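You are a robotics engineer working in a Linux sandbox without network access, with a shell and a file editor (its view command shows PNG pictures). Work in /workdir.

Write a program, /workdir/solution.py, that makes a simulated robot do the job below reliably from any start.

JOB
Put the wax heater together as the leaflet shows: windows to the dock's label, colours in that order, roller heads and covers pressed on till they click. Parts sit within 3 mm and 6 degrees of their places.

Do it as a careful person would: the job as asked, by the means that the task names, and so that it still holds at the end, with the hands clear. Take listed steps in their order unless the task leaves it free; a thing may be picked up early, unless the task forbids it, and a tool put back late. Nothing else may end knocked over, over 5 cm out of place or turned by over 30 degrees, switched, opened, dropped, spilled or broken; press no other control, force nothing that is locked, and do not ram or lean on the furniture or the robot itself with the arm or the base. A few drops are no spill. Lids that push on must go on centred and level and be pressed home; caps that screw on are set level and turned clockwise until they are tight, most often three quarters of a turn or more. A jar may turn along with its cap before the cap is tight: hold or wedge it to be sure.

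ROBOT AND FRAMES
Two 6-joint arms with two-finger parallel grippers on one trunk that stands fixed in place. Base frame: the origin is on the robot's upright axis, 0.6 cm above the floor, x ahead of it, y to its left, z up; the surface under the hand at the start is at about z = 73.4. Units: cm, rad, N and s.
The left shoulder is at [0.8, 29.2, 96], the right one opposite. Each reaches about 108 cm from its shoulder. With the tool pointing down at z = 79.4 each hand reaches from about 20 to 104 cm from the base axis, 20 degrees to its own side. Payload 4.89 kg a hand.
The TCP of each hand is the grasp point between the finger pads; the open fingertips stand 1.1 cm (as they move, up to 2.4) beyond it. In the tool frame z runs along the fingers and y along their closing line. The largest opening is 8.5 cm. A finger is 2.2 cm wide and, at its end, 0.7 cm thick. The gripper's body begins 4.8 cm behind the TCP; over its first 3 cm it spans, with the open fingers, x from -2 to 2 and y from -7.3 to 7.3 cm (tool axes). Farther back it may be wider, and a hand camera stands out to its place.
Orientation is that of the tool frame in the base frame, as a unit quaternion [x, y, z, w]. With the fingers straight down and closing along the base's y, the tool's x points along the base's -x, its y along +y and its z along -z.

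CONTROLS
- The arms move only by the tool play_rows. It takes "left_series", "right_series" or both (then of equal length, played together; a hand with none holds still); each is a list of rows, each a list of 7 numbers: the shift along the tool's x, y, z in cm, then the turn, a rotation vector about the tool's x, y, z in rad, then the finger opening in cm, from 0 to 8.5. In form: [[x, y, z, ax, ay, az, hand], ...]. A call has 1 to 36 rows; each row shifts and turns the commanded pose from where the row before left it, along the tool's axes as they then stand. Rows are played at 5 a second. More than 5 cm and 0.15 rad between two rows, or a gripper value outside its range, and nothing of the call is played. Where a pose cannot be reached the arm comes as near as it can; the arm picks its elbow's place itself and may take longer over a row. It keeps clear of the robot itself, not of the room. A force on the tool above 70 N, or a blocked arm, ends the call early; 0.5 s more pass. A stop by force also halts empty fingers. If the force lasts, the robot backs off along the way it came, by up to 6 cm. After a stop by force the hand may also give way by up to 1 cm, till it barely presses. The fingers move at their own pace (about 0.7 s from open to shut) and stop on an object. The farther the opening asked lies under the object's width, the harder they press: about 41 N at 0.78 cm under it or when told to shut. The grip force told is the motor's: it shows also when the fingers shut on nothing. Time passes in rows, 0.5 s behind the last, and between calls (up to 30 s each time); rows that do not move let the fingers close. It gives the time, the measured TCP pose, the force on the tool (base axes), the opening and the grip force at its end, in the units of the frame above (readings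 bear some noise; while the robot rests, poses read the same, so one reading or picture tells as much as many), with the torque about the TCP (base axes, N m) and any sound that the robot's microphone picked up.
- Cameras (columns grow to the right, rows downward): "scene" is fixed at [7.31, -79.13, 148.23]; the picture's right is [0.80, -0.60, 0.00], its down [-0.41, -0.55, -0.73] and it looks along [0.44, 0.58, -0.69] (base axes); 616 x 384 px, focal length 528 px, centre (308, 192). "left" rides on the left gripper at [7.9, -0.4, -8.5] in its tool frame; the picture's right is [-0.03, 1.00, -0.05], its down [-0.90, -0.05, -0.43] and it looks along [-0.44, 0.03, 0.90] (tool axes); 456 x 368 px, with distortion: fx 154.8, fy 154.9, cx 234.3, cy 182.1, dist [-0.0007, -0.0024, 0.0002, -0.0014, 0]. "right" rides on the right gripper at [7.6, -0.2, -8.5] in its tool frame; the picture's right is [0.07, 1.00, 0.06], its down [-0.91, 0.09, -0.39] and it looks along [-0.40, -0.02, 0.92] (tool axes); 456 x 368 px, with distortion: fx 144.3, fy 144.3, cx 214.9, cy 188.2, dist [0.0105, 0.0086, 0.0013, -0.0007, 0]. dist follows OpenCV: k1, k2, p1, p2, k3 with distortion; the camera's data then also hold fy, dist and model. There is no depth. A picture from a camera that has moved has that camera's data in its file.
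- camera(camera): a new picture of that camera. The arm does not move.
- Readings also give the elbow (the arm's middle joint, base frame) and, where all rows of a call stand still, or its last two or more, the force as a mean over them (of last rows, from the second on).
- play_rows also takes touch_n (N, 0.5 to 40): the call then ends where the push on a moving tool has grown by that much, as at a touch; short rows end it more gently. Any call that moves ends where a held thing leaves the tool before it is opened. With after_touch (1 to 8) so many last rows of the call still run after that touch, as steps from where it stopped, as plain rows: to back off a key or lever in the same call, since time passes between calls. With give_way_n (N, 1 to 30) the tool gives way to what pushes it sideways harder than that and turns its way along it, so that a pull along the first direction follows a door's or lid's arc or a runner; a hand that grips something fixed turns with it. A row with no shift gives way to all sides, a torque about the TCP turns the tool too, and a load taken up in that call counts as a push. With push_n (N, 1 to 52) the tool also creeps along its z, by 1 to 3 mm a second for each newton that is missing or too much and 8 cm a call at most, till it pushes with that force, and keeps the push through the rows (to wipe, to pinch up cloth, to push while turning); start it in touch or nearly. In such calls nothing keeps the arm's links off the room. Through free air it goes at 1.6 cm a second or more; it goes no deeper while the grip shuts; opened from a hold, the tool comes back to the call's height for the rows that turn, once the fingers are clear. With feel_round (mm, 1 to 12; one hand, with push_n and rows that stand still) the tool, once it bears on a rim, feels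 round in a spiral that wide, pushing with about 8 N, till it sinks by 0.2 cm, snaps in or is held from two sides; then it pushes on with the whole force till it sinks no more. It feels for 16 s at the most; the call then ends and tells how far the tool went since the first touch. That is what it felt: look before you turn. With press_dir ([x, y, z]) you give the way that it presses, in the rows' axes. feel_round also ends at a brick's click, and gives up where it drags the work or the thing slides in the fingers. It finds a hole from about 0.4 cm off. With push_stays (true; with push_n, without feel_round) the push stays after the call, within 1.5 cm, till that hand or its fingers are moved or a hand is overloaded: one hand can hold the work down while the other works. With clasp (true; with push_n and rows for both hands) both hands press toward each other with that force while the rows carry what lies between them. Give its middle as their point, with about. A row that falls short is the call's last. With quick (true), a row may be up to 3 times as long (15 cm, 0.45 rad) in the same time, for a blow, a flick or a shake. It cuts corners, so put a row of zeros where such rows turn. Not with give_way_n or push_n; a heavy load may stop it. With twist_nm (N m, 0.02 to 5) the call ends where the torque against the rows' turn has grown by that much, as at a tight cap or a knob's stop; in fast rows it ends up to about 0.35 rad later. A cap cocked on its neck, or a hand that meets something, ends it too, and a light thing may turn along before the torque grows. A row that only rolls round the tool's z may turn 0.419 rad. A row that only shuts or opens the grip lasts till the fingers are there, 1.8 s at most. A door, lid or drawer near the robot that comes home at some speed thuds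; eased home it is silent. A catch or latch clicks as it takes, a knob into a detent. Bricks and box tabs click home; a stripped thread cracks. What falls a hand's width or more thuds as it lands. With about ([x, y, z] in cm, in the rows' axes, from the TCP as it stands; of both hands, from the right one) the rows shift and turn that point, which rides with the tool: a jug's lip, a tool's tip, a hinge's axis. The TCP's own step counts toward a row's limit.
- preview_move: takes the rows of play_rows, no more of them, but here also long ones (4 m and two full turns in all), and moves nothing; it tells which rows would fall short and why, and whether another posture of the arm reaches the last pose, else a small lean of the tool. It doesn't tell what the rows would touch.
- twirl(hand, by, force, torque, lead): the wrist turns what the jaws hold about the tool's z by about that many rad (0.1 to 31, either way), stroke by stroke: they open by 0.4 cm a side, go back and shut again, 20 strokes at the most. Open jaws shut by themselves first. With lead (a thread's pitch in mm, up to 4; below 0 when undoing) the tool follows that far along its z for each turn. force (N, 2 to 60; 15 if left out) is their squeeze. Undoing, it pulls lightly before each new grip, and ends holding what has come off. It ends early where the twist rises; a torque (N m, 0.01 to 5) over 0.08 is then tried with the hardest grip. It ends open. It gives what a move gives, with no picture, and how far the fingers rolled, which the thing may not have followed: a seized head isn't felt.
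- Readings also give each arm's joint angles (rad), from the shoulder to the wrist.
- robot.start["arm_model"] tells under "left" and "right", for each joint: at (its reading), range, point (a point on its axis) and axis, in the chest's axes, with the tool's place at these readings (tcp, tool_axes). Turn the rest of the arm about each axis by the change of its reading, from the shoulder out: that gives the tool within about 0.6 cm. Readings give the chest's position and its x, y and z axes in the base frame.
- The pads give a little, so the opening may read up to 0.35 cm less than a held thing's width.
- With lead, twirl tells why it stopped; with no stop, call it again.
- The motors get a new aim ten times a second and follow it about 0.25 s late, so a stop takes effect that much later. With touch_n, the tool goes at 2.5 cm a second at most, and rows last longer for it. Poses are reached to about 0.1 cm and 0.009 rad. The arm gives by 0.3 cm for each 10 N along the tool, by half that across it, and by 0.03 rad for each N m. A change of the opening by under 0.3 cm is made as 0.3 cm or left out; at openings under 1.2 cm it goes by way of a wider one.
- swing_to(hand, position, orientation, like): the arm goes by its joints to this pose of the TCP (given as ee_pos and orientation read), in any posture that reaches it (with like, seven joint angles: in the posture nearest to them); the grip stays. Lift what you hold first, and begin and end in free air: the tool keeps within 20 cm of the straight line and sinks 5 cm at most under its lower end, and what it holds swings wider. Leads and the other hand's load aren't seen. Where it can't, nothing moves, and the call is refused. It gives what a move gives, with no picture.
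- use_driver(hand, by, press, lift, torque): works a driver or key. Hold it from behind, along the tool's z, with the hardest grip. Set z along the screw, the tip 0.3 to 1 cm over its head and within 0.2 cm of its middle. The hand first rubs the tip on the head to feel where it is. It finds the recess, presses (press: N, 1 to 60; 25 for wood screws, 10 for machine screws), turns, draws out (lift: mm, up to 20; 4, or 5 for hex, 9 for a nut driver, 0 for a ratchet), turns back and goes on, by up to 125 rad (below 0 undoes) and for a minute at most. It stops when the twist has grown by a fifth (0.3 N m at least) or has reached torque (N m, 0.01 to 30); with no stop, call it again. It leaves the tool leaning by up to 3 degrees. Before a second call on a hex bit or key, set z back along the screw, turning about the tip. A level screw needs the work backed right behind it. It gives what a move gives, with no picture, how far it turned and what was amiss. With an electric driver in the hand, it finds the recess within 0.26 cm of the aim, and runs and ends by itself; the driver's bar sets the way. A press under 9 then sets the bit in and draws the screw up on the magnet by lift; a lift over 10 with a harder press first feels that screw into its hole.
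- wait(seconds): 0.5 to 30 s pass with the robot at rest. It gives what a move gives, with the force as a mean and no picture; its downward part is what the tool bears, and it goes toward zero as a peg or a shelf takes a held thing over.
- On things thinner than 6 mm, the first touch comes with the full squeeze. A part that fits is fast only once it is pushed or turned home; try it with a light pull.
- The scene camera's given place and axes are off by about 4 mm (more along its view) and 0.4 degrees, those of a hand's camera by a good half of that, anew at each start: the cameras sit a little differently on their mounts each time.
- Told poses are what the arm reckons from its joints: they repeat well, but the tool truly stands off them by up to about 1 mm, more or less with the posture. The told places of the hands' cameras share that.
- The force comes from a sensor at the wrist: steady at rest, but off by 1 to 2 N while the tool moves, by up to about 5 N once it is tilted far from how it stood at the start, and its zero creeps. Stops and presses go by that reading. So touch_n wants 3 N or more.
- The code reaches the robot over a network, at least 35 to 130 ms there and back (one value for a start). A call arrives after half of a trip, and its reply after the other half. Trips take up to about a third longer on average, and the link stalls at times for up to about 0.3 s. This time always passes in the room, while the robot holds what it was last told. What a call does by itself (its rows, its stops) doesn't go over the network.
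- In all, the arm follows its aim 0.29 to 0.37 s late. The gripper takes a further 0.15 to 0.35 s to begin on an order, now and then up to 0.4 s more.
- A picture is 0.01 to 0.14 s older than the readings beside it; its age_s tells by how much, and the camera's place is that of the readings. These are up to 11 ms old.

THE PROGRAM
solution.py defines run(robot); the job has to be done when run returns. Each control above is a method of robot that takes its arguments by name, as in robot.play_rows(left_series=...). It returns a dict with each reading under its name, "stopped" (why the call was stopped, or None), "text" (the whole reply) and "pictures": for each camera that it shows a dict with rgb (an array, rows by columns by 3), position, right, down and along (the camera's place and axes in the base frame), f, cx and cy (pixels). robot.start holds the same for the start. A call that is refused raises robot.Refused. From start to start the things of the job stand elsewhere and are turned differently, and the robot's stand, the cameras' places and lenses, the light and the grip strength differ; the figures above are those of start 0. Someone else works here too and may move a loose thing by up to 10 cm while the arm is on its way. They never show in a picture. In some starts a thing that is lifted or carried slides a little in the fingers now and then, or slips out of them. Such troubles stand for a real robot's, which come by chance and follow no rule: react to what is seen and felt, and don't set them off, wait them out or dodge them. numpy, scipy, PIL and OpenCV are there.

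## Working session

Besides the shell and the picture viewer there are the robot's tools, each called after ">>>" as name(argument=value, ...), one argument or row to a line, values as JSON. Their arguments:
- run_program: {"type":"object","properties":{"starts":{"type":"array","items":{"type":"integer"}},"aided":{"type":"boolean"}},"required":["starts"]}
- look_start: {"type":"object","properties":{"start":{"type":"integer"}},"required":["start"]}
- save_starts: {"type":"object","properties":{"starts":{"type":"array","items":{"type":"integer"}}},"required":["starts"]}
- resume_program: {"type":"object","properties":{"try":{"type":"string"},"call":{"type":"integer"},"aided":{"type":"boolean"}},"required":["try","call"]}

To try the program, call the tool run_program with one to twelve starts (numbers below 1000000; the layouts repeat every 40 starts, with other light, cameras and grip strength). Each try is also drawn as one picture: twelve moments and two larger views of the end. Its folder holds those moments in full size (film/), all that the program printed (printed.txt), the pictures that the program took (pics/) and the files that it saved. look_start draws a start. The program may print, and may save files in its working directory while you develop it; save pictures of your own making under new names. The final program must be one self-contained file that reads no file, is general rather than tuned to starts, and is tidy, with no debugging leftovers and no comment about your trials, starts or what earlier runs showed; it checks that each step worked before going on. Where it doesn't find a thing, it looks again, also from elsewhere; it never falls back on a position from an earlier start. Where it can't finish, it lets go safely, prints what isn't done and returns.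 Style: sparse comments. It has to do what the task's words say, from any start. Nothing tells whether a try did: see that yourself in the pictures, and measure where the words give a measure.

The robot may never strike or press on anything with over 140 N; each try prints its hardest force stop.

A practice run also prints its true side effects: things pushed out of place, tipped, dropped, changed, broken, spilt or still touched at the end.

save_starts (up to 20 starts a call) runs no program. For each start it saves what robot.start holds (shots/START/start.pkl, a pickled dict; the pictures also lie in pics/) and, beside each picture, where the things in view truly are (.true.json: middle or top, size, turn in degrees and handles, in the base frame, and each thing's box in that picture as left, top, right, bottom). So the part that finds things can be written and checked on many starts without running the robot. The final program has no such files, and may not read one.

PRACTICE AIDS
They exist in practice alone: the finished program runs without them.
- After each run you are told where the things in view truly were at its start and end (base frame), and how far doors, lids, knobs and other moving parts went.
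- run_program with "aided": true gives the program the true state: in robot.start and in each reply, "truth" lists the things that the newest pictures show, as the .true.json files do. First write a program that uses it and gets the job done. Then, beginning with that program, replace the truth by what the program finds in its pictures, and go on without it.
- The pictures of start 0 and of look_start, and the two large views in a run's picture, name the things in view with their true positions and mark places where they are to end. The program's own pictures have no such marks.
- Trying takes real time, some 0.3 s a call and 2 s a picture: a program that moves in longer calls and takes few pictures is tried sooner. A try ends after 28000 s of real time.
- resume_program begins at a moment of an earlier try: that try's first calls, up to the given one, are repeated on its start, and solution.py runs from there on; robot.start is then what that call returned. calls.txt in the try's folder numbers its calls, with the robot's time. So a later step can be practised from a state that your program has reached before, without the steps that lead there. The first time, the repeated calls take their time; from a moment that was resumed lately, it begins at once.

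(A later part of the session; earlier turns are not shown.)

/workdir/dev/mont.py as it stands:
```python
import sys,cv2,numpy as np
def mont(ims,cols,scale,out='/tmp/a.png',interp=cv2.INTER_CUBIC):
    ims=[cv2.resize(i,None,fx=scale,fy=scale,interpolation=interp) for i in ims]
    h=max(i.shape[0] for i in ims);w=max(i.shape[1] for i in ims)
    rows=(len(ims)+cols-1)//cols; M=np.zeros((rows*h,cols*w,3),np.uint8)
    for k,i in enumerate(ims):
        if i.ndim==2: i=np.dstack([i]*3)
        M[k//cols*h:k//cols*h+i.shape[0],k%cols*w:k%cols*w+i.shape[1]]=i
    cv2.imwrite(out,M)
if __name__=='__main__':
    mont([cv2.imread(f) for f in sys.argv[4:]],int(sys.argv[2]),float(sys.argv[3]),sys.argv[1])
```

```bash
cd /workdir; awk '$1>=330 && $1<=720' runs/021_start12/notes.txt | cut -c1-150 | grep -v -E "inspect|released|hover" | head -120
```

```text
334 drop roller head 22 34
334 HEARD ['heard: thud']
334 TROUBLE test drop
361 survey 5 12
361 found roller head 0.6 | true-est [ 0.01 -0.05 -0.  ] yaw -0.1 tilt 90/90
361 found roller head 0.48 | true-est [ 0.42  0.14 -0.  ] yaw 2.3 tilt 117/90
361 found cover 0.53 | true-est [-0.07  0.05 -0.05] yaw 1.4 tilt 90/90
361 found cover 0.41 | true-est [-0.04 -0.03  0.17] yaw 88.4 tilt 99/102
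361 found cover 0.4 | true-est [-0.14 -0.01 -0.05] yaw -89.9 tilt 90/90
361 state 5
376 carried roller head 4.72 0.71 1.1 | true-est [-0.15 -0.02 -0.47] yaw 0.2 tilt 27/0
380 across roller head 2 14 0.6 2.0 | true-est [-0.38 -0.05 -0.11] yaw 0.2 tilt 27/2
380 SLID roller head | true-est [-0.38 -0.05 -0.11] yaw 0.2 tilt 27/2
382   over [-0.    0.04  2.36] [0.3, 2.4, 0.5] False 
383   mouth [-0.02 -0.04  1.23] [-0.7, 2.6, 1.7] False stopped in row 11
384   light [-0.04  0.05  1.12] [-0.6, 1.7, 19.8] False 
385   light [-0.06  0.14  0.11] [0.8, 3.3, 20.8] False 
386   press [-0.01  0.45 -0.54] [5.4, 4.3, 40.4] False 
397 PRESSED roller head -0.41 False
404 TROUBLE the roller head is not home
431 survey 5 12
431 found roller head 0.67 | true-est [ 0.02 -0.03 -0.  ] yaw 0.4 tilt 90/90
431 found cover 0.56 | true-est [-0.09  0.02 -0.05] yaw 1.3 tilt 90/90
431 found roller head 0.49 0.3 0.49 | true-est [1.   0.12 0.53] yaw 1.2 tilt 29/3
431 found cover 0.39 0.3 0.63 | true-est [-0.26 -0.08 -0.05] yaw 0.4 tilt 90/90
431 found cover 0.38 0.3 0.62 | true-est [0.01 0.   0.27] yaw 87.4 tilt 99/78
456 survey 5 24
456 found roller head 0.66 | true-est [ 0.03 -0.05 -0.  ] yaw 0.1 tilt 90/90
456 found cover 0.57 | true-est [-0.05  0.03 -0.05] yaw 1.1 tilt 90/90
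456 found cover 0.41 | true-est [-0.18 -0.05 -0.05] yaw 89.9 tilt 90/90
456 found roller head 0.57 0.3 0.57 | true-est [ 0.34  0.09 -0.03] yaw 0.9 tilt 29/92
456 found cover 0.39 0.3 0.65 | true-est [-0.03 -0.05  0.17] yaw 88.1 tilt 99/102
456 state 5
469 drop roller head 9 29
469 TROUBLE test drop
496 survey 5 12
496 found roller head 0.64 | true-est [-0.04  0.09 -0.  ] yaw -0.2 tilt 90/90
496 found roller head 0.62 | true-est [ 0.01 -0.04 -0.  ] yaw 0.0 tilt 90/90
496 found cover 0.53 | true-est [-0.06  0.02 -0.05] yaw 1.3 tilt 90/90
496 found cover 0.43 | true-est [-0.15 -0.02 -0.05] yaw -89.6 tilt 90/90
496 found cover 0.39 0.3 0.63 | true-est [-0.01 -0.    0.16] yaw 88.8 tilt 99/101
496 state 5
504 MOVE roller head 0.25
516 state 5
530 carried roller head 4.68 0.77 0.3 | true-est [-0.12  0.09  0.06] yaw 0.6 tilt 1/0
534 across roller head 2 14 0.67 0.4 | true-est [-0.08 -0.03 -0.03] yaw 0.6 tilt 1/3
536   over [0.06 0.03 2.91] [2.1, -2.2, -0.8] False 
537   mouth [ 0.05 -0.01  0.61] [2.6, -2.3, -1.3] False stopped in row 18
538   light [ 0.06 -0.04  0.33] [1.2, -1.3, 18.2] False 
539   light [ 0.04 -0.12 -0.15] [2.7, -1.4, 28.2] True 
543 state 4
551 MOVE roller head 0.25
556 drop roller head 3 11
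556 TROUBLE test drop
583 survey 4 12
583 found cover 0.55 | true-est [-0.1   0.   -0.05] yaw 1.0 tilt 90/90
583 found cover 0.42 | true-est [-0.29 -0.06 -0.05] yaw -89.4 tilt 90/90
583 found roller head 0.54 0.3 0.5 | true-est [ 0.23 -0.64 -0.  ] yaw 0.3 tilt 117/90
583 found cover 0.41 0.3 0.65 | true-est [-0.04  0.06  0.18] yaw -2.0 tilt 99/84
608 survey 4 24
608 found cover 0.55 | true-est [-0.05  0.02 -0.05] yaw 1.0 tilt 90/90
608 found cover 0.42 | true-est [-0.13 -0.04 -0.05] yaw 89.4 tilt 90/90
608 found roller head 0.68 0.3 0.74 | true-est [ 0.02 -0.1  -0.13] yaw 1.3 tilt 117/118
608 found cover 0.42 0.3 0.67 | true-est [-0.    0.04  0.19] yaw -0.5 tilt 99/99
608 state 4
625 carried roller head 4.68 0.54 3.0 | true-est [-0.13  0.02 -0.6 ] yaw 0.4 tilt 27/0
628 across roller head 2 14 0.56 0.6 | true-est [-0.05  0.03 -0.45] yaw 0.4 tilt 27/1
630   over [-0.01 -0.01  2.78] [1.5, 1.0, 0.3] False 
631   mouth [-0.02  0.06  1.77] [1.5, 1.4, 2.2] False stopped in row 11
632   light [ 0.01 -0.01  1.71] [2.4, 0.6, 19.1] False 
632 PECK roller head 1.71
637 carried roller head 4.68 0.54 0.7 | true-est [-0.09 -0.01 -0.52] yaw 0.2 tilt 27/0
640 across roller head 2 14 0.55 0.2 | true-est [-0.01 -0.02 -0.51] yaw 0.2 tilt 27/2
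640 SLID roller head | true-est [-0.01 -0.02 -0.51] yaw 0.2 tilt 27/2
642   over [0.02 0.02 2.96] [1.9, 1.6, 0.1] False 
643   mouth [ 0.04 -0.01  1.73] [2.6, 2.0, 1.0] False stopped in row 12
644   light [ 0.01 -0.08  1.66] [2.3, 1.3, 19.9] False 
644 PECK roller head 1.66
650   over [-0.04  0.01  2.87] [2.0, 0.8, 0.5] False 
651   mouth [-0.02 -0.    1.73] [1.9, 1.6, 2.0] False stopped in row 12
652   light [-0.03 -0.05  1.64] [2.1, 2.8, 21.0] False 
652 PECK roller head 1.64
658   over [-0.03  0.02  2.89] [1.4, 1.4, 0.0] False 
659   mouth [-0.02  0.02  1.72] [2.0, 1.7, 1.8] False stopped in row 11
660   light [-0.02 -0.06  1.65] [3.3, 1.9, 21.8] False 
660 PECK roller head 1.65
666   over [-0.03  0.02  2.87] [1.8, 1.3, 0.3] False 
667   mouth [-0.04 -0.01  1.71] [1.9, 1.7, 1.8] False stopped in row 12
668   light [-0.05 -0.11  1.64] [2.4, 1.4, 19.2] False 
668 PECK roller head 1.64
674   over [-0.08 -0.03  2.91] [1.9, 1.4, 0.3] False 
675   mouth [-0.07 -0.06  1.73] [2.0, 1.1, 1.2] False stopped in row 12
676   light [-0.03 -0.08  1.65] [1.7, 2.3, 20.7] False 
676 PECK roller head 1.65
681 carried roller head 4.68 0.57 2.6 | true-est [ 0.03  0.04 -0.52] yaw 0.3 tilt 24/0
685 across roller head 2 14 0.56 2.3 | true-est [0.47 0.09 0.17] yaw 0.3 tilt 24/1
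685 SLID roller head | true-est [0.47 0.09 0.17] yaw 0.3 tilt 24/1
687   over [0.02 0.01 2.15] [2.0, 1.2, 0.0] False 
688   mouth [0.06 0.02 0.48] [2.3, 1.0, 3.5] False 
689   light [ 0.08 -0.01  0.18] [2.2, 1.4, 17.1] False 
690   light [ 0.03 -0.03  0.07] [2.7, 0.3, 31.3] False 
691   press [ 0.08 -0.01 -0.04] [2.4, 1.4, 42.0] False 
692   press [0.07 0.09 1.18] [2.1, 1.1, -1.3] False stopped in row 5 
702 PRESSED roller head 0.14 False
710 state 3
```

```bash
cd /workdir; awk '($1>=361 && $1<=380) || ($1>=608 && $1<=626) || ($1>=540 && $1<=556)' runs/021_start12/notes.txt | cut -c1-170 | grep -v found; cat src/e_search.py | sed -n 1,300p
```

```text
361 survey 5 12
361 state 5
370 inspect roller head 4 0.4 14.4 | true-est [ 0.34  0.18 -0.  ] yaw -0.4 tilt 117/90
372 hover roller head 0.36 left x 53 37 2.6 | true-est [ 0.34  0.18 -0.  ] yaw -0.4 tilt 117/90
376 carried roller head 4.72 0.71 1.1 | true-est [-0.15 -0.02 -0.47] yaw 0.2 tilt 27/0
380 across roller head 2 14 0.6 2.0 | true-est [-0.38 -0.05 -0.11] yaw 0.2 tilt 27/2
380 SLID roller head | true-est [-0.38 -0.05 -0.11] yaw 0.2 tilt 27/2
543 released roller head | true-est [-0.13 -0.04 -0.  ] yaw 0.2 tilt 1/0
543 state 4
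551 inspect roller head 4 0.61 9.92 | true-est [-0.05 -0.04 -0.  ] yaw 0.1 tilt 90/90
551 MOVE roller head 0.25
553 hover roller head 0.66 left z 15 15 2.3 | true-est [-0.05 -0.04 -0.  ] yaw 0.1 tilt 90/90
556 drop roller head 3 11
556 TROUBLE test drop
608 survey 4 24
608 state 4
616 inspect roller head 4 0.46 12.92 | true-est [-0.21  0.49 -0.  ] yaw 1.2 tilt 117/90
620 hover roller head 0.29 right x 15 75 3.1 | true-est [-0.21  0.49 -0.  ] yaw 1.2 tilt 117/90
625 carried roller head 4.68 0.54 3.0 | true-est [-0.13  0.02 -0.6 ] yaw 0.4 tilt 27/0


# ---------------------------------------------------------------- searching

def rectangles(image, size, step, count, band, ring=0.75):
    """The best places for a bright rectangle: (score, row, column, degrees) of each."""
    half = np.ceil((norm(size) / 2 + 2 * ring) / step) * step
    cells = grid((-half, half + step / 2), (-half, half + step / 2), 0, step)
    angles = np.arange(0, 90 if size[0] == size[1] else 180, 5 if max(size) > 8 else 10)
    scores = []
    for angle in angles:
        beyond = (abs(apply(spin(Z, -angle), cells)[..., :2]) - np.array(size) / 2).max(2)
        inside = np.clip(0.5 - beyond / step, 0, 1)
        around = np.clip(0.5 - (beyond - ring) / step, 0, 1) - inside
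        inside -= np.clip(0.5 - (beyond + band) / step, 0, 1)
        scores.append(cv2.filter2D(image, -1, inside / inside.sum() - around / around.sum()))
    best = np.max(scores, 0)
    peaks = np.argwhere((best == cv2.dilate(best, np.ones((9, 9)))) & (best > 0.04))
    return sorted(((best[r, c], r, c, angles[np.argmax([s[r, c] for s in scores])]) for r, c in peaks),
                  reverse=True)[:count]


def spot_dock(views):
    """Rough pose of the dock, label toward the robot, or None."""
    found = []
    for top in np.arange(76.5, 81.6, 1.0):
        plane = grid((20, 110), (-45, 45), top, 0.5)
        layers = np.array([view.values(view.map(purple), plane) for view in views])
        image = np.nansum(layers, 0) / (np.isfinite(layers).sum(0) + 0.2)
        found += [(score, angle, *plane[r, c])
                  for score, r, c, angle in rectangles(image, (23.6, 7.6), 0.5, 1, 5.0, 2.5)]
    if not found or max(found)[0] < 0.35:
        return None
    _, angle, x, y, top = max(found)
    return shift(x, y, top - 3.6) @ spin(Z, angle - 180)


def learn_colours(dock, views):
    """Note how each camera renders the board and the mat."""
    board = apply(dock, grid((-28, 28), (-20, 10), 0, 1.0))
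    mat = apply(dock, np.vstack([grid(xs, (-20, 15), TABLE, 1.0) for xs in ((-48, -33), (33, 48))]))
    for camera in {view.camera for view in views}:
        own = [view for view in views if view.camera is camera]
        camera.board, camera.mat = (
            np.ma.median(np.ma.masked_invalid(np.vstack([view.values(view.rgb, points[norm(points - view.eye, axis=2) < 50])
                                                         for view in own])), 0).filled(np.median(own[0].raw))
            for points in (board, mat))


FLAT = np.diag([1, 1, 0, 0, 0, 0.3])[[0, 1, 5]]
FREE = np.diag([1, 1, 0.3, 0.05, 0.05, 0.3])
RESTS = (np.eye(4), spin(X, 90), spin(Y, 90))


def nearest_views(views, pose, count=8):
    seeing = [view for view in views if view.sees(place(pose)[None])[0]]
    return sorted(seeing, key=lambda view: norm(view.eye - place(pose)))[:count]


def boxes_near(boxes, pose, radius):
    return [solid for solid in boxes if norm(place(solid) - place(pose)) < radius + norm(solid[:3, :3])]


def focus(glow, dock, views, plane):
    """The views laid over each other on a level plane, where only things at its height are sharp."""
    feature, low, high = glow
    points = apply(dock.astype(np.float32), plane)
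    total, weights = 0, 0.05
    for view in views:
        layer = np.clip((view.values(view.map(feature), points) - low) / (high - low), 0, 1)
        weight = np.minimum(30 / norm(points - view.eye, axis=2), 1) ** 4 * np.isfinite(layer)
        total, weights = total + weight * np.nan_to_num(layer), weights + weight
    return total / weights


def leaflet_box(dock, views):
    """The space that the leaflet takes up behind the board, found by its white foot."""
    plane = grid((-40, 50), (12, 36), TABLE + 0.3, 0.5)
    feet = [dock @ shift(*plane[r, c, :2], TABLE) @ spin(Z, (angle + 90) % 180 - 90) @ shift(y=-1.7) for score, r, c, angle
            in rectangles(focus((white, 1.2, 2.0), dock, views, plane), (42, 3), 0.5, 3, 1.5, 1.5)
            if score > 0.15 and abs(angle - 90) > 60]
    foot, width = dock @ shift(5, 14, TABLE), 70
    if feet:
        page = refine(LEAFLET, feet[0] @ spin(X, -20), views, [dock @ DOCK_BODY], 2 * FLAT, (2, 2, 1.4, 1, 0.6, 0.4))
        foot, width = page @ spin(X, 20), 46
    return foot @ pose_of([[width / 2, 0, 0], [0, 10, 5], [0, 0, 13.75]], (0, 14.4, 13.75))


def guesses(kind, dock, views, boxes, area, count):
    """Resting poses at which the top face looks like this kind from all sides."""
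    found = []
    for rest, level in itertools.product(RESTS, (0, TABLE)):
        size = (abs(rest[:3, :3]) @ kind.size).round(2)
        plane = grid(*area, level + size[2] - 0.05, 0.25)
        image = focus(kind.glow, dock, views, plane)
        for score, r, c, angle in rectangles(image, size[:2], 0.25, 4 * count, 0.4 if kind is HEATER else 1.0):
            x, y, _ = plane[r, c]
            off_board = max(abs(x) - 30, abs(y + 4.5) - 16.5)
            pose = dock @ shift(x, y, level + size[2] / 2) @ spin(Z, angle) @ rest
            if (off_board > 0 if level else off_board < 3) and gaps(pose @ kind.box, boxes).min() > -0.8:
                found.append((score, pose))
    return sorted(found, key=lambda guess: -guess[0])[:count]


def over_board(points):
    return (abs(points[..., 0]) < 30) & (abs(points[..., 1] + 4.5) < 16.5)


def ground(x, y):
    return 0.0 if over_board(np.array([x, y])) else TABLE


def footing(kind, pose, dock, others):
    """Gap to the nearest thing. The dock and its stacks are hollow, so a part may reach into them."""
    props = np.array([*dock @ FIXTURES, *others])
    x, y, z = place(inv(dock) @ props).T
    gap = gaps(pose @ kind.box, props)[0]
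    return np.where((abs(x) < 9) & (abs(y) < 0.3) & (z > 1), np.maximum(gap, 0), gap).min()


class Fit:
    """A part fitted to the pictures: resting flat, or leaning where there is something to lean on."""
    REACHES = (0.7, 0.5, 0.3, 0.2)

    def __init__(self, kind, pose, dock, views, others):
        self.kind, self.views = kind, views
        self.boxes = boxes_near([*dock @ SCREENS, *others], pose, 15)
        props = [*dock @ FIXTURES, *others]
        axis = abs(pose[2, :3]).argmax()
        flat = nudged(pose, np.r_[0, 0, 0, turn_between(pose[:3, axis] * np.sign(pose[2, axis]), Z)])
        flat[2, 3] = dock[2, 3] + ground(*place(inv(dock) @ flat)[:2]) + kind.size[axis] / 2
        self.pose = refine(kind.shape, flat, views, self.boxes, FLAT, self.REACHES)
        self.share, self.evidence = support(kind.shape, self.pose, views, self.boxes)
        room = np.sort(gaps(self.pose @ kind.box, props)[0])
        levels = {ground(x, y) for x, y, _ in apply(inv(dock) @ self.pose @ kind.box, CUBE)}
        if abs(pose - flat)[2].max() > 0.05 or (self.share > 0.15 and (room[1] < 0.5 or len(levels) > 1)):
            leaning = refine(kind.shape, pose, views, self.boxes, FREE, (0.7, 0.5, *self.REACHES[1:]))
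            share, evidence = support(kind.shape, leaning, views, self.boxes)
            rests = -0.5 < footing(kind, leaning, dock, others) < (4 if share > kind.sure + 0.1 else 0.3)
            if rests and evidence > self.evidence * (0.9 if room[0] < -0.25 else 1.2):
                self.pose, self.share, self.evidence = leaning, share, evidence


def resting(kind, dock, views, others, area, count):
    """Fits for up to `count` parts of a kind that rest on a face in an area of the dock's frame."""
    for _, pose in guesses(kind, dock, views, [*dock @ FIXTURES[2:], *others], area, 4 + 3 * count):
        near = nearest_views(views, pose)
        for flip in kind.flips if near else ():
            yield Fit(kind, pose @ flip, dock, near, others)


def panes(pose, view, dock, boxes):
    """Patches of a cover's picture, each seen through one pair of faces against board or mat.

    Gives near face, far face, whether on the mat, size, brightness and blueness of each.
    """
    eye, half = apply(inv(pose), view.eye), COVER.size / 2
    side = unit(cross(eye, X + 0.3 * Y))
    points = grid((-4.4, 4.4), (-4.4, 4.4), 0, 0.16) @ np.array([side, cross(unit(eye), side), unit(eye)])
    ray = points - eye
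    enter, leave = (-np.sign(ray) * half - eye) / ray, (np.sign(ray) * half - eye) / ray
    near = ((np.arange(3) + 3 * (ray < 0)) * (enter == enter.max(2, keepdims=True))).max(2)
    far = ((np.arange(3) + 3 * (ray > 0)) * (leave == leave.min(2, keepdims=True))).max(2)
    start, ray = apply(inv(dock), view.eye), ray @ (inv(dock) @ pose)[:3, :3].T
    high, low = (start - ray * (start[2] - level) / ray[..., 2:] for level in (0, TABLE))
    on_mat = ~over_board(high) & ~over_board(low) & (abs(low[..., 0]) < 50) & (low[..., 1] > -23.5)
    plain = (enter.max(2) < leave.min(2)) & (over_board(high) | on_mat) & view.sees(apply(dock, high + 0.1 * Z), boxes)
    labels = np.where(plain, 1 + near + 6 * far + 36 * on_mat, 0).astype(np.uint8)
    labels[cv2.erode(labels, None) != cv2.dilate(labels, None)] = 0
    _, g, b = np.moveaxis(np.log(sample(view.rgb, view.project(apply(pose, points))) / view.camera.board), 2, 0)
    patches = (labels == label for label in np.unique(labels) if label)
    return np.reshape([(near[at][0], far[at][0], on_mat[at][0], at.sum(), np.percentile(g[at], 30), np.median((b - g)[at]))
                       for at in patches if at.sum() > 8], (-1, 6))


def open_ends(pose, view, dock, boxes):
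    """How well a picture fits a cover in this pose and in its next three quarter turns about y."""
    patches = panes(pose, view, dock, boxes)
    near, far, on_mat = patches[:, :3].T.astype(int)
    weight = np.sqrt(np.minimum(patches[:, 3] / 60, 1))
    related = ((near == near[:, None]) | (far == far[:, None])) & (on_mat == on_mat[:, None])
    facing_up, scores = np.r_[-pose[2, :3], pose[2, :3]], []
    for open_face in (2, 0, 5, 3):
        colour = np.where(on_mat[:, None], (view.camera.mat / view.camera.board)[1:], 1)
        for face, light, gloss in ((far, -facing_up[far], (0.29, 0.26)), (near, facing_up[near], (0.45, 0.47))):
            walled = colour * (0.51, 0.576) + (0.3, 0.275) + np.outer(np.maximum(light, 0), gloss)
            colour = np.where((face == open_face)[:, None], colour, walled)
        misfit = (patches[:, 4:] - np.log(colour) @ [[1, -1], [0, 1]]) / (0.2, 0.03)
        agreement = (1 / (1 + (misfit[:, None] - misfit) ** 2)).sum(2)
        scores.append((related * np.minimum(weight, weight[:, None]) * agreement).sum() / 2)
    return scores


def examine(kind, pose, dock, views, others):
    """Fit a part and tell which way round it is; gives the fit and how clear that is (1 is enough)."""
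    fit = Fit(kind, pose, dock, views, others)
    if kind is COVER:
        scores = np.sum([open_ends(fit.pose, view, dock, [*fit.boxes, *dock @ STOPS]) for view in views], 0)
        fit.pose = fit.pose @ spin(Y, 90 * scores.argmax())
        return fit, np.diff(np.sort(scores))[-1] / 3
    fits = sorted([fit] + [Fit(kind, fit.pose @ flip, dock, views, others) for flip in kind.flips[1:]],
                  key=lambda option: -option.evidence)
    return fits[0], 10 * (1 - fits[1].evidence / max(fits[0].evidence, 1))


def fit_in_hand(kind, views, hold, screens):
    """Where a part sits in the tool frame of the first view, at or near `hold`, and what share of its edges show."""
    tool, fits = views[0].tool, []
    views[0].clear[:] = 1
    freedom = np.diag([0.3, 0.05, 0.3, 0, 0.015, 0])[[0, 1, 2, 4]] @ np.kron(np.eye(2), tool[:3, :3].T)
    for x, z in itertools.product(np.linspace(-1.4, 1.4, 9), repeat=2):
        if np.hypot(x, z) < 1.45:
            pose = refine(kind.outline, tool @ shift(x, 0, z) @ hold, views, screens, freedom, (0.3, 0.2, 0.15))
            share, _ = support(kind.outline, pose, views, screens)
            slide = place(pose - tool @ hold)
            unlikely = 0.04 * norm(slide) + 0.02 * slide[2] + 0.035 * (norm(slide) > 0.22)
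            fits.append((share - unlikely, share, inv(tool) @ pose))
    _, share, hold = max(fits, key=lambda fit: fit[0])
    return hold, share


# ---------------------------------------------------------------- parts that have tumbled

FACE_NORMALS = np.repeat(np.vstack([np.eye(3), -np.eye(3)]), 16, 0)
FACE_POINTS = np.array([sign * np.roll((1, u, v), axis) for sign in (1, -1) for axis in range(3)
                        for u, v in itertools.product((-0.85, -0.3, 0.3, 0.85), repeat=2)])


class Glow:
    """Where the pictures of the table look like a kind of part, leaving out the things that are known to."""

    def __init__(self, kind, views, table, lookalikes):
        feature, low, high = kind.glow
        self.kind, self.images = kind, {}
        for view in views:
            beside, free = (view.camera.clear_of(inv(view.pose) @ grown(boxes, 0.2), view.clear.shape)
                            for boxes in ([table], lookalikes))
            image = np.clip((view.map(feature) - low) / (high - low), 0, 1)
            self.images[view] = np.where(view.clear & free & ~beside, image, np.nan)

    def at(self, points):
        total, weights = 0, 0.5
        for view, image in self.images.items():
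            values = sample(image, view.project(points))
            weight = np.minimum(30 / norm(points - view.eye, axis=-1), 1) ** 4 * np.isfinite(values)
            total, weights = total + weight * np.sqrt(np.nan_to_num(values)), weights + weight
        return total / weights

    def spots(self, dock, area, count):
        """Points that look so from all sides."""
        points = apply(dock, np.array([grid(*area, z, 0.7) for z in np.arange(0.5, 20)])).astype(np.float32)
        volume = np.array([cv2.GaussianBlur(self.at(level), (0, 0), 1.2) for level in points])
        for _ in range(count):
            peak = points[np.unravel_index(volume.argmax(), volume.shape)]
            volume[norm((points - peak)[..., :2], axis=-1) < 5] = 0
            yield peak

    def cover(self, poses, views):
        """How much of the glow each pose accounts for, less the dark that it would light up."""
        points = (poses @ self.kind.box)[:, :3, :3] @ FACE_POINTS.T + poses[:, :3, 3:]
        points, normals = points.transpose(0, 2, 1), FACE_NORMALS @ poses[:, :3, :3].transpose(0, 2, 1)
        side, area = self.kind.shape.side, abs(FACE_NORMALS) @ (1 / self.kind.size)
        tone, total = side + (1 - side) * np.maximum(normals[..., 2], 0), 0
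        for view in views:
            gain = np.nan_to_num(tone * (sample(self.images[view], view.project(points)) - 0.3 * tone))
            total = total + gain * np.maximum(dot(normals, unit(view.eye - place(poses))[:, None]), 0)
        return 10 * total @ area / area.sum() / len(views)


def jittered(poses, rng, move, twist):
    turned = Rotation.from_rotvec(rng.normal(0, twist, (len(poses), 3))).as_matrix() @ poses[:, :3, :3]
    return frames(*turned.transpose(2, 0, 1), place(poses) + rng.normal(0, move, (len(poses), 3)))


def tumbled(glow, spot, dock, others):
    """Fits for a part that lies near a spot at any angle."""
    kind, rng = glow.kind, np.random.default_rng(0)
    views = nearest_views(glow.images, shift(*spot))
    props = boxes_near([*dock @ FIXTURES, *others], shift(*spot), 11)
    if len(views) < 2 or not props:
        return []

    def merit(poses, strictness):
        gap = gaps(poses @ kind.box, props).min(1)
        return glow.cover(poses, views[:6]) - strictness * np.maximum(abs(gap) - 0.2, 0)

    poses = jittered(np.tile(shift(*spot - Z), (1500, 1, 1)), rng, 0.6 + kind.size.max() / 10, 3)
    poses = poses[np.argsort(-merit(poses, 0.02))[:30]]
    for scale in 0.8 ** np.arange(10):
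        brood = np.vstack([poses, jittered(np.tile(poses, (15, 1, 1)), rng, 0.6 * scale, 0.25 * scale)])
        merits = merit(brood, 0.03 / scale).reshape(16, -1)
        poses = brood.reshape(16, -1, 4, 4)[merits.argmax(0), np.arange(len(poses))]
    distinct = []
    for pose in poses[np.argsort(-merits.max(0))]:
        corners = apply(pose @ kind.box, CUBE)[:, None]
        if all(norm(corners - apply(other @ kind.box, CUBE), axis=2).min(1).max() > 0.6 for other in distinct):
            distinct.append(pose)
    return [Fit(kind, pose @ flip, dock, views, others) for pose in distinct[:8] for flip in kind.flips]
```

```bash
cd /workdir; cat src/b_shapes.py; cat dev/lib.py | head -80
```

```text
# ---------------------------------------------------------------- what things look like

def purple(view):
    logs = np.log(view.rgb)
    chroma = logs - logs[..., 1:2]
    grey = (np.ptp(logs, axis=2) < 0.3) & (view.clear > 0)
    red, _, blue = np.moveaxis(chroma - np.median(chroma[grey], 0), 2, 0)
    return (blue > 0.25) & (blue > red) & (red > 0.05)


def dock_glow(view):
    return view.rgb @ np.float32([0, -0.7, 1])


def channels(view):
    """Red, green and blue, scaled so that the board reads 1."""
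    return np.moveaxis(view.rgb / view.camera.board, 2, 0)


def white(view):
    return np.maximum(channels(view).min(0), 0.7)


def yellow(view):
    r, g, b = channels(view)
    return np.minimum(r, g) - b


def pink(view):
    r, g, b = channels(view)
    return np.maximum(r - g + (np.minimum(b, 2 * r - 1.5 * b) - g) / 2, 0)


def green(view):
    r, g, b = channels(view)
    mat = view.camera.mat / view.camera.board
    return np.maximum(g * mat[2] / mat[1] - b - 2 * np.maximum(r - g, 0), 0)


def sheen(view):
    """Clear plastic is lighter and bluer than both the board and the mat."""
    r, g, b = channels(view)
    mr, mg, mb = view.camera.mat / view.camera.board
    return np.minimum(3 * b - 2 * g + (g - r) * (1 - 3 * mb + 2 * mg) / max(mg - mr, 0.1), 2.2)


def bluish(view):
    r, g, b = (cv2.GaussianBlur(channel, (0, 0), 1.0) for channel in channels(view))
    mr, mg, mb = view.camera.mat / view.camera.board
    tint = b - g + (g - r) * (mg - mb) / max(mg - mr, 0.1)
    return np.minimum(0.7 + 10 * tint, 1.5 * (view.map(sheen) - 0.9))


def tones(view):
    return np.log(view.rgb + 8)


class Shape:
    """Boxes, each with the radii of its edges and a tone, cut into short pieces of edge.

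    `feature` turns a view into an image in which the thing is bright. Upright
    faces show `side` of a top face's tone; a hole is a flat box with a low tone.
    With `tones` as the feature every edge counts, whichever side of it is brighter.
    """

    def __init__(self, feature, contrast, side, solids):
        self.feature, self.contrast, self.side, self.solids = feature, contrast, side, solids
        self.middles = np.array([place(solid) for solid, _, _ in solids])
        self.halves = np.array([np.diag(solid)[:3] + (0.01 if tone < 0.5 else 0) for solid, _, tone in solids])
        self.tones = np.array([tone for _, _, tone in solids])
        pieces = {}
        for (solid, radii, _), k, one, two in itertools.product(solids, range(3), (-1, 1), (-1, 1)):
            run, a, b = (solid[:3, (k + i) % 3] for i in range(3))
            length = 2 * norm(run) - 0.3
            count = int(np.ceil(length / 1.7))
            for i in range(count):
                point = place(solid) + one * a + two * b + unit(run) * length * ((i + 0.5) / count - 0.5)
                pieces[tuple(point)] = (point, unit(run) * length / count, unit(one * a) + unit(two * b), radii[k])
        self.corner, self.along, self.outward, self.radius = map(np.array, zip(*pieces.values()))

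    def shade(self, eye, up, points):
        """How bright the shape is along the rays to these points, all in its own frame."""
        ray = (points - eye + 1e-9)[:, None]
        enter = (self.middles - eye - np.sign(ray) * self.halves) / ray
        leave = (self.middles - eye + np.sign(ray) * self.halves) / ray
        depth = np.where(enter.max(2) < leave.min(2), enter.max(2), np.inf)
        each, solid = np.arange(len(points)), depth.argmin(1)
        face = enter[each, solid].argmax(1)
        if self.feature is tones:
            return np.isfinite(depth.min(1)) * (1 + 3 * solid + face * (self.tones[solid] == 1))
        light = np.maximum(-np.sign(ray[each, 0, face]) * up[face], 0)
        return np.isfinite(depth.min(1)) * self.tones[solid] * (self.side + (1 - self.side) * light)

    def edges(self, eye, up):
        """The pieces that show from the eye: point, run, way to the bright side, weight."""
        sight = unit(eye - self.corner)
        across = unit(cross(self.along, sight))
        rise = self.shade(eye, up, self.corner + 0.12 * across) - self.shade(eye, up, self.corner - 0.12 * across)
        outline = (sight * self.outward).min(1, keepdims=True) < 0
        bulge = np.where(outline, across * np.sign(dot(across, self.outward))[:, None], unit(self.outward))
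        points = self.corner + self.radius[:, None] * (bulge - self.outward)
        use = (abs(rise) > 0.1) & ((sight * self.outward).max(1) > 0)
        return points[use], self.along[use], (across * np.sign(rise)[:, None])[use], np.minimum(abs(rise[use]) / 0.6, 1)


TABLE = -1.2
SLOTS = (-7.6, 0.0, 7.6)
SHARP = (0, 0, 0)
DOCK = Shape(dock_glow, 12, 0.4, [(box((23.6, 7.6, 3.6), (0, 0, 1.8)), (0.1, 0.1, 0.6), 1)]
             + [(box((5.8, 3.6, 0), (x, 0, 3.6)), SHARP, 0.4) for x in SLOTS])
LEAFLET = Shape(white, 0.5, 1, [(box((42, 0.05, 28.2), (0, 0, 14.1)), SHARP, 1)])


class Kind:
    """A kind of part.

    `glow` is a feature with the values between which it starts to look like one.
    A fit that shows the share `sure` of its edges is beyond doubt.
    Seated, its middle is `home` above the board; its foot enters the seat at `mouth`.
    The `nudges` (N) get it past the mouth, the `pushes` over the last `tight` cm.
    """

    def __init__(self, name, size, shape, glow, step, home, mouth, tight, nudges, pushes, body=None):
        self.name, self.size, self.box, self.shape, self.glow = name, np.array(size), box(size), shape, glow
        self.step, self.home, self.mouth, self.depth = step, home, mouth, mouth - home + size[2] / 2
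        self.tight, self.nudges, self.pushes, self.clicks = tight, nudges, pushes, step > 1
        self.body = self.box if body is None else body
        self.flips = (np.eye(4), spin(X, 180), spin(Y, 180), spin(Z, 180))[:(4, 2, 2, 1)[step]]
        self.sure = (0.55, 0.4, 0.45, 0.4)[step]
        self.outline = Shape(tones, 0.15, 0, shape.solids)


def cartridge(colour, contrast):
    body, neck = box((4.7, 2.3, 10.4), (0, 0, -0.4)), box((4, 1.55, 0.8), (0, 0, 5.2))
    shape = Shape(colour, contrast, 0.45, [(body, (0, 0, 0.25), 1), (neck, SHARP, 1)])
    return Kind(colour.__name__ + ' cartridge', (4.7, 2.3, 11.2), shape, (colour, contrast / 2, 3 * contrast),
                step=1, home=9.25, mouth=11.85, tight=8.2, nudges=(15,), pushes=(42, 52), body=body)


HEATER = Kind('heater', (5.6, 3.4, 10.6),
              Shape(white, 0.25, 0.35, [(box((5.6, 3.4, 10.6)), (0, 0, 0.3), 1),
                                        (box((4.9, 2.7, 0), (0, 0, 5.3)), SHARP, 0),
                                        (box((1.5, 0, 5.5), (0, -1.7, 1.4)), SHARP, -0.5),
                                        (box((0.45, 0, 5.3), (-1.5, -1.7, 1.35)), SHARP, -0.5),
                                        (box((0.45, 0, 5.3), (1.5, -1.7, 1.35)), SHARP, -0.5)]),
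              (white, 1.2, 2.6), step=0, home=6.55, mouth=3.6, tight=0.5, nudges=(11,), pushes=(25,))
HEAD = Kind('roller head', (4.7, 2.3, 2.9),
            Shape(white, 0.3, 0.15, [(box((4.7, 2.3, 1.8), (0, 0, -0.55)), (0, 0, 0.1), 1),
                                     (box((4.5, 1.5, 1.8), (0, 0, 0.55)), (0.7, 0, 0), 0.6),
                                     (box((4.1, 1.7, 0), (0, 0, -1.45)), SHARP, -1)]),
            (white, 1.4, 2.6), step=2, home=15.45, mouth=14.85, tight=0.9, nudges=(20, 32), pushes=(44, 52))
COVER = Kind('cover', (5.6, 3.4, 5.6), Shape(sheen, 0.25, 0.15, [(box((5.6, 3.4, 5.6)), (0.1, 0.1, 0.1), 1)]),
             (bluish, 0, 1), step=3, home=14.65, mouth=16.9, tight=0.3, nudges=(11,), pushes=(30, 42, 52))
CARTRIDGES = [cartridge(yellow, 0.2), cartridge(pink, 0.15), cartridge(green, 0.1)]

BOARD = span((-30, 30), (-21, 12), (-3, 0))
TABLE_TOP = span((-53, 120), (-24.8, 60), (-20, TABLE))
MAT = span((-49, 49), (-23.5, 60), (TABLE - 0.1, TABLE))
DOCK_BODY = box((23.6, 7.6, 3.6), (0, 0, 1.8))
STOPS = ([box((4.6, 9.6, 0.9), (x, 0, 0.45)) for x in (-9.1, 9.1)] + [box((25.6, 4.6, 0.9), (0, 0, 0.45))])
HOLDERS = [box(size, (24.5 + x, y + row, 1.1)) for row in (2, -7, -16) for size, x, y in (
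    ((6.3, 0.6, 2.2), 0, -1.65), ((6.3, 0.6, 2.2), 0, 1.65), ((0.6, 3.9, 2.2), -2.85, 0), ((0.6, 3.9, 2.2), 2.85, 0))]
FIXTURES = np.array([TABLE_TOP, BOARD, DOCK_BODY, *STOPS, *HOLDERS])
SCREENS = np.array([DOCK_BODY] + [box((6.3, 3.9, 2.2), (24.5, row, 1.1)) for row in (2, -7, -16)])
import glob,sys,time,warnings
sys.path.insert(0,'/workdir/dev')
for f in sorted(glob.glob('/workdir/src/*.py')): exec(compile(open(f).read(),f,'exec'))
from data import *
from mont import mont
np.set_printoptions(precision=2,suppress=True,linewidth=170)
def tool_of(st,h): return pose_of(Rotation.from_quat(st[h+'_orientation']).as_matrix(),st[h+'_ee_pos'])
def views_of(L):
    C={};V=[]
    for l in L:
        h=l['cam']
        if h=='scene':continue
        if h not in C:C[h]=Camera(l['pic'])
        V.append(View(C[h],l['pic'],tool_of(l['state'],h),l['state'][h+'_opening']));V[-1].tag=l['tag']
    return V
TR=pickle.load(open('/workdir/data/truth40.pkl','rb'))
def true_dock(i):
    d=[t for t in TR[i] if t['name']=='heater dock'][0];return shift(*d['centre'])@spin(Z,d['yaw'])@shift(z=-1.8)
def diff(A,B):
    E=inv(A)@B;return np.r_[place(E),np.degrees(turn_vector(E))]
CAL=pickle.load(open('/workdir/data/cal40.pkl','rb'))
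def load(i):
    V=views_of(log(i))
    for c,m in zip(dict.fromkeys(v.camera for v in V),CAL[i][1]): c.mount=m.copy()
    learn_colours(CAL[i][0],V);return V,CAL[i][0]
def true_pose(t):
    P=shift(*t['centre'])@spin(Z,t['yaw'])@spin(X,t['tilt'])
    return P
warnings.simplefilter('ignore')
NAMES={HEATER:'cartridge heater',HEAD:'roller head',COVER:'dust cover',**{k:k.name.replace(' ',' wax ') for k in CARTRIDGES}}
def pmap(f,a):
    import multiprocessing as mp
    cv2.setNumThreads(0)
    with mp.get_context('fork').Pool(2) as p: return p.map(f,a,1)
KIND={k.name:k for k in NAMES}
def crop(v,k,pose,size=220,label='',lines=True,gain=1.3,extra=None):
    c=v.project(apply(pose@k.box,CUBE));m=(c.min(0)+c.max(0))/2;r=max(np.ptp(c,axis=0))/2*1.25+4;s=size/2/r
    im=cv2.warpAffine((v.raw[...,::-1]*gain).clip(0,255).astype('u1'),np.array([[s,0,size/2-s*m[0]],[0,s,size/2-s*m[1]]]),(size,size),flags=cv2.INTER_CUBIC)
    for P,col in((extra,(0,255,0)),(pose,(0,0,255))):
      if lines and P is not None:
        p,a,_,w=k.shape.edges(apply(inv(P),v.eye),P[2,:3])
        for e,f in zip(v.project(apply(P,p-.25*a)),v.project(apply(P,p+.25*a))): cv2.line(im,*[tuple((16*((q-m)*s+size/2)).astype(int).tolist()) for q in(e,f)],col,1,cv2.LINE_AA,4)
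    cv2.putText(im,str(label),(2,12),0,.42,(0,255,255));return im
def runlog(r): return pickle.load(open(f'/workdir/runs/{r}/log.pkl','rb'))
def arms_of(L):
    P=[l for l in L if l['tag']=='pic'][:2]
    A=[Arm(l['cam'],apply(inv(tool_of(l['state'],l['cam'])),np.array(l['pic']['position']))) for l in P];A[0].mind(A[1],A[1].park);A[1].mind(A[0],A[0].park);return A
def bench_at(L,n):
    S=[l for l in L if l['tag'] in('state','survey') and 'parts' in l and l['n']<=n][-1]
    B=Bench(arms_of(L),S['dock'],None);B.fixed=S['fixed']
    for k,P,s in S['parts']: B.parts.append(Part(KIND[k],P));B.parts[-1].slot=s
    B.todo=[(KIND[k],s) for k,s in S['todo']];return B
def views_at(L,a,b):
    C={}
    for l in [l for l in L if l['tag']=='pic'][:2]: C[l['cam']]=Camera(l['pic'])
    for h,c in [l for l in L if l['tag']=='dock'][0]['cameras'].items(): vars(C[h]).update(c)
    V=[]
    for l in L:
        if l['tag']=='pic' and a<=l['n']<=b and l['cam']!='scene':
            h=l['cam'];V.append(View(C[h],l['pic'],tool_of(l['state'],h),l['state'][h+'_opening']));V[-1].n=l['n'];V[-1].truth=l['truth'];V[-1].hand=h
    return V
NOTES=[]
def note(*a,**k): NOTES.append((a,k))
```

```bash
cd /workdir; grep -h -E "(found|inspect) roller head" runs/0*/notes.txt | sed 's/.*tilt //' | awk -F/ '{print $1}' | sort -n | uniq -c | tr '\n' ';'; echo; grep -l -E "roller head.*tilt 11[5-9]/" runs/0*/notes.txt; cat dev/wrap.py
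```

```text
     13 0;      2 1;      3 29;      3 71;    651 90;      4 94;      1 99;     21 117;
runs/017_start12/notes.txt
runs/017_start4/notes.txt
runs/018_start5/notes.txt
runs/020_start28/notes.txt
runs/021_start12/notes.txt
runs/021_start39/notes.txt
runs/021_start9/notes.txt


import pickle, time, traceback
np.set_printoptions(precision=2, suppress=True, linewidth=170)
JOB = None; LOG = []; OUT = []; T0 = time.time()
TN = {'heater': 'cartridge heater', 'roller head': 'roller head', 'cover': 'dust cover', **{k.name: k.name.replace(' ', ' wax ') for k in CARTRIDGES}}
class Spy:
    def __init__(s, r): s.r = r; s.start = s.last = r.start; s.Refused = r.Refused; s.n = 0
    def play_rows(s, **k):
        key = [a for a in k if 'series' in a][0]; rows = k[key]
        drop = DROP and JOB and JOB.held and len(k) == 1 and len(rows) > 9 and rows[0][6] == 0 and DICE.random() < DROP * len(rows) / 36
        if drop:
            i = DICE.integers(1, len(rows) - 3); w = min(s.last[key.split('_')[0] + '_opening'] + 1.5, 8.5)
            i = min(i, 27); k[key] = rows[:i] + [[*r[:6], w] for r in rows[i:i + 4]] + [[0.] * 6 + [w]] * 2 + [[0.] * 7] * 3
        s.n += 1; s.last = s.r.play_rows(**k)
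        if drop: note('drop', JOB.held.kind.name, int(i), len(rows)); s.last['stopped'] = s.last['stopped'] or 'test drop'
        LOG.append(dict(tag='rows', n=s.n, args=k, state={a: b for a, b in s.last.items() if a not in ('pictures', 'truth')}))
        h = [l for l in s.last['text'].splitlines() if 'heard' in l and 'snap' not in l]
        if h: note('HEARD', h)
        return s.last
    def camera(s, camera):
        s.n += 1; r = s.r.camera(camera=camera)
        LOG.append(dict(tag='pic', n=s.n, cam=camera, pic=r['pictures'][camera], truth=r.get('truth') or [], state={a: b for a, b in s.last.items() if a not in ('pictures', 'truth', 'text', 'arm_model')}))
        return r
    def __getattr__(s, a): s.n += 1; return getattr(s.r, a)
def true_near(name, pose, back=1):
    T = [t for l in [l for l in LOG if l['tag'] == 'pic'][-back:] for t in l['truth'] if t['name'] == TN[name]]
    return min(T, key=lambda t: norm(place(pose) - t['centre'])) if T else None
def note(tag, *a, **k):
    LOG.append(dict(tag=tag, n=SPY.n, a=[x if isinstance(x, (str, int, float, list, np.ndarray)) else str(x) for x in a], **k)); e = ''
    if 'pose' in k:
        t = true_near(a[0], k['pose'], {'found': 12, 'inspect': 3}.get(tag, 1)); P = k['pose']
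        if t: e = f" | true-est {np.array(t['centre']) - place(P)} yaw {(t['yaw'] - np.degrees(np.arctan2(P[1, 0], P[0, 0])) + 90) % 180 - 90:.1f} tilt {t['tilt']}/{np.degrees(np.arccos(np.clip(P[2, 2], -1, 1))):.0f}"
    OUT.append(f"{SPY.n} {tag} {' '.join(map(str, a))}{e}".replace('np.float64', '')); open('notes.txt', 'w').write('\n'.join(OUT) + '\n')
KINDS = {k.name: k for k in (HEATER, HEAD, COVER, *CARTRIDGES)}
def keep(job, tag='state', *a):
    global JOB; JOB = job
    note(tag, len(job.todo), *a, dock=job.bench.dock, fixed=job.bench.fixed, cameras={h: dict(vars(c)) for h, c in job.rig.cameras.items()}, asked=dict(job.rig.asked),
         parts=[(p.kind.name, p.pose, p.slot) for p in job.bench.parts], todo=[(k.name, s) for k, s in job.todo], active=job.active and job.active.hand)
def restore(job):
    S = SAVED
    if not S: return False
    job.bench = Bench(job.arms, S['dock'], None); job.bench.fixed = S['fixed']; job.rig.asked = S['asked']
    for h, c in S['cameras'].items(): vars(job.rig.cameras[h]).update(c)
    for k, P, s in S['parts']: job.bench.parts.append(Part(KINDS[k], P)); job.bench.parts[-1].slot = s
    job.todo = [(KINDS[k], s) for k, s in S['todo']]; job.active = S['active'] and job.arms[HANDS.index(S['active'])]
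    note('dock', dock=S['dock'], cameras=S['cameras'])
    return True
real_run = run
def run(robot):
    global SPY, DICE
    SPY = Spy(robot); DICE = np.random.default_rng(int(abs(sum(robot.start['left_ee_pos'])) * 100))
    if SAVED: SPY.start = SPY.last = SPY.wait(seconds=.5)
    try: real_run(SPY)
    except Exception: note('CRASH', traceback.format_exc()); print(traceback.format_exc()[-600:])
    pickle.dump(LOG, open('log.pkl', 'wb'))
    print('clock', SPY.last['clock'], 'real', round(time.time() - T0), 'cpu', round(time.process_time()), *[o[:50] for o in OUT if o.split()[1] in ('TROUBLE', 'CRASH') and 'test drop' not in o][:3], sep=' ')
```

```bash
cd /workdir; grep -E "(found|inspect|hover) roller head.*tilt (117|29|71|94|99)/" runs/0*/notes.txt | sed 's/runs.//;s/.notes.txt//;s/roller head//;s/true-est//' | cut -c1-120
```

```text
017_start12:363 found  0.46 0.45 |  [ 0.3  -0.06 -0.01] yaw -0.3 tilt 117/97
017_start12:371 inspect  4 0.65 9.07 |  [-0.    0.01 -0.07] yaw 0.2 tilt 117/116
017_start12:376 hover  0.55 left x 18 7 4.0 |  [-0.    0.01 -0.07] yaw 0.2 tilt 117/116
017_start12:426 found  0.46 0.45 |  [0.26 0.59 0.01] yaw -0.7 tilt 117/90
017_start12:434 inspect  4 0.66 8.57 |  [-0.05  0.02 -0.07] yaw -0.3 tilt 117/117
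017_start12:437 hover  0.57 left x 4 22 3.2 |  [-0.05  0.02 -0.07] yaw -0.3 tilt 117/117
017_start4:156 found  0.68 0.45 |  [-0.    0.01 -0.01] yaw 0.9 tilt 94/93
017_start4:431 found  0.67 0.45 |  [ 0.01  0.   -0.06] yaw -0.3 tilt 94/94
017_start4:473 found  0.67 0.45 |  [-0.02 -0.02 -0.05] yaw 0.4 tilt 94/92
017_start4:531 inspect  4 0.63 10.53 |  [-0.01 -0.05 -0.01] yaw -0.2 tilt 94/93
017_start4:533 hover  0.63 left x 30 67 2.3 |  [-0.01 -0.05 -0.01] yaw -0.2 tilt 94/93
017_start4:625 found  0.72 0.3 |  [-0.04  0.04 -0.14] yaw -0.4 tilt 117/118
017_start4:633 inspect  4 0.44 9.03 |  [0.11 0.52 0.12] yaw -0.6 tilt 117/98
017_start4:635 hover  0.52 left x 0 7 4.0 |  [0.11 0.52 0.12] yaw -0.6 tilt 117/98
017_start4:666 found  0.69 0.45 |  [-0.03 -0.05 -0.09] yaw -0.2 tilt 117/113
017_start4:675 inspect  4 0.71 9.81 |  [ 0.1  -0.02 -0.12] yaw -0.1 tilt 117/115
017_start4:678 hover  0.44 left x 18 7 4.0 |  [ 0.1  -0.02 -0.12] yaw -0.1 tilt 117/115
017_start7:244 found  0.47 0.3 |  [-1.3   3.06 -4.3 ] yaw -7.9 tilt 99/122
018_start5:272 found  0.59 0.45 |  [-0.22  0.24 -0.18] yaw 1.1 tilt 117/99
018_start5:342 inspect  4 0.72 8.16 |  [-0.01 -0.01 -0.17] yaw -0.3 tilt 117/117
018_start5:344 hover  0.69 left x 64 53 2.6 |  [-0.01 -0.01 -0.17] yaw -0.3 tilt 117/117
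020_start28:300 hover  0.02 right x 30 60 3.2 |  [ 8.91  2.76 -0.05] yaw -22.4 tilt 117/90
020_start28:327 found  0.68 0.3 0.94 |  [-0.02 -0.02 -0.1 ] yaw -0.2 tilt 117/116
020_start28:335 inspect  4 0.72 8.76 |  [ 0.03 -0.02 -0.1 ] yaw -0.2 tilt 117/116
020_start28:337 hover  0.57 left x 3 22 3.2 |  [ 0.03 -0.02 -0.1 ] yaw -0.2 tilt 117/116
020_start36:48 found  0.63 |  [ 0.02 -0.01  0.  ] yaw -0.3 tilt 71/72
020_start36:210 found  0.48 |  [ 0.2  -0.39 -0.55] yaw 0.5 tilt 71/110
020_start36:286 inspect  4 0.65 7.25 |  [ 0.02  0.04 -0.07] yaw 0.1 tilt 71/70
020_start36:288 hover  0.7 left x 10 60 2.3 |  [ 0.02  0.04 -0.07] yaw 0.1 tilt 71/70
021_start12:361 found  0.48 |  [ 0.42  0.14 -0.  ] yaw 2.3 tilt 117/90
021_start12:370 inspect  4 0.4 14.4 |  [ 0.34  0.18 -0.  ] yaw -0.4 tilt 117/90
021_start12:372 hover  0.36 left x 53 37 2.6 |  [ 0.34  0.18 -0.  ] yaw -0.4 tilt 117/90
021_start12:431 found  0.49 0.3 0.49 |  [1.   0.12 0.53] yaw 1.2 tilt 29/3
021_start12:456 found  0.57 0.3 0.57 |  [ 0.34  0.09 -0.03] yaw 0.9 tilt 29/92
021_start12:464 inspect  4 0.59 3.57 |  [-0.01 -0.01 -0.05] yaw -1.2 tilt 29/35
021_start12:466 hover  0.31 left x 13 22 4.1 |  [-0.01 -0.01 -0.05] yaw -1.2 tilt 29/35
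021_start12:583 found  0.54 0.3 0.5 |  [ 0.23 -0.64 -0.  ] yaw 0.3 tilt 117/90
021_start12:608 found  0.68 0.3 0.74 |  [ 0.02 -0.1  -0.13] yaw 1.3 tilt 117/118
021_start12:616 inspect  4 0.46 12.92 |  [-0.21  0.49 -0.  ] yaw 1.2 tilt 117/90
021_start12:620 hover  0.29 right x 15 75 3.1 |  [-0.21  0.49 -0.  ] yaw 1.2 tilt 117/90
021_start39:343 found  0.62 0.3 0.71 |  [-0.01  0.02 -0.09] yaw 0.3 tilt 117/115
021_start39:379 inspect  4 0.68 9.2 |  [ 0.02  0.   -0.09] yaw 0.3 tilt 117/115
021_start39:382 hover  0.6 right x 17 7 4.0 |  [ 0.02  0.   -0.09] yaw 0.3 tilt 117/115
021_start9:394 found  0.49 |  [-0.56  0.41 -0.03] yaw 2.6 tilt 117/90
021_start9:402 inspect  4 0.7 7.82 |  [-0.02  0.11 -0.11] yaw 0.9 tilt 117/119
021_start9:407 hover  0.59 right x 6 22 3.2 |  [-0.02  0.11 -0.11] yaw 0.9 tilt 117/119
```

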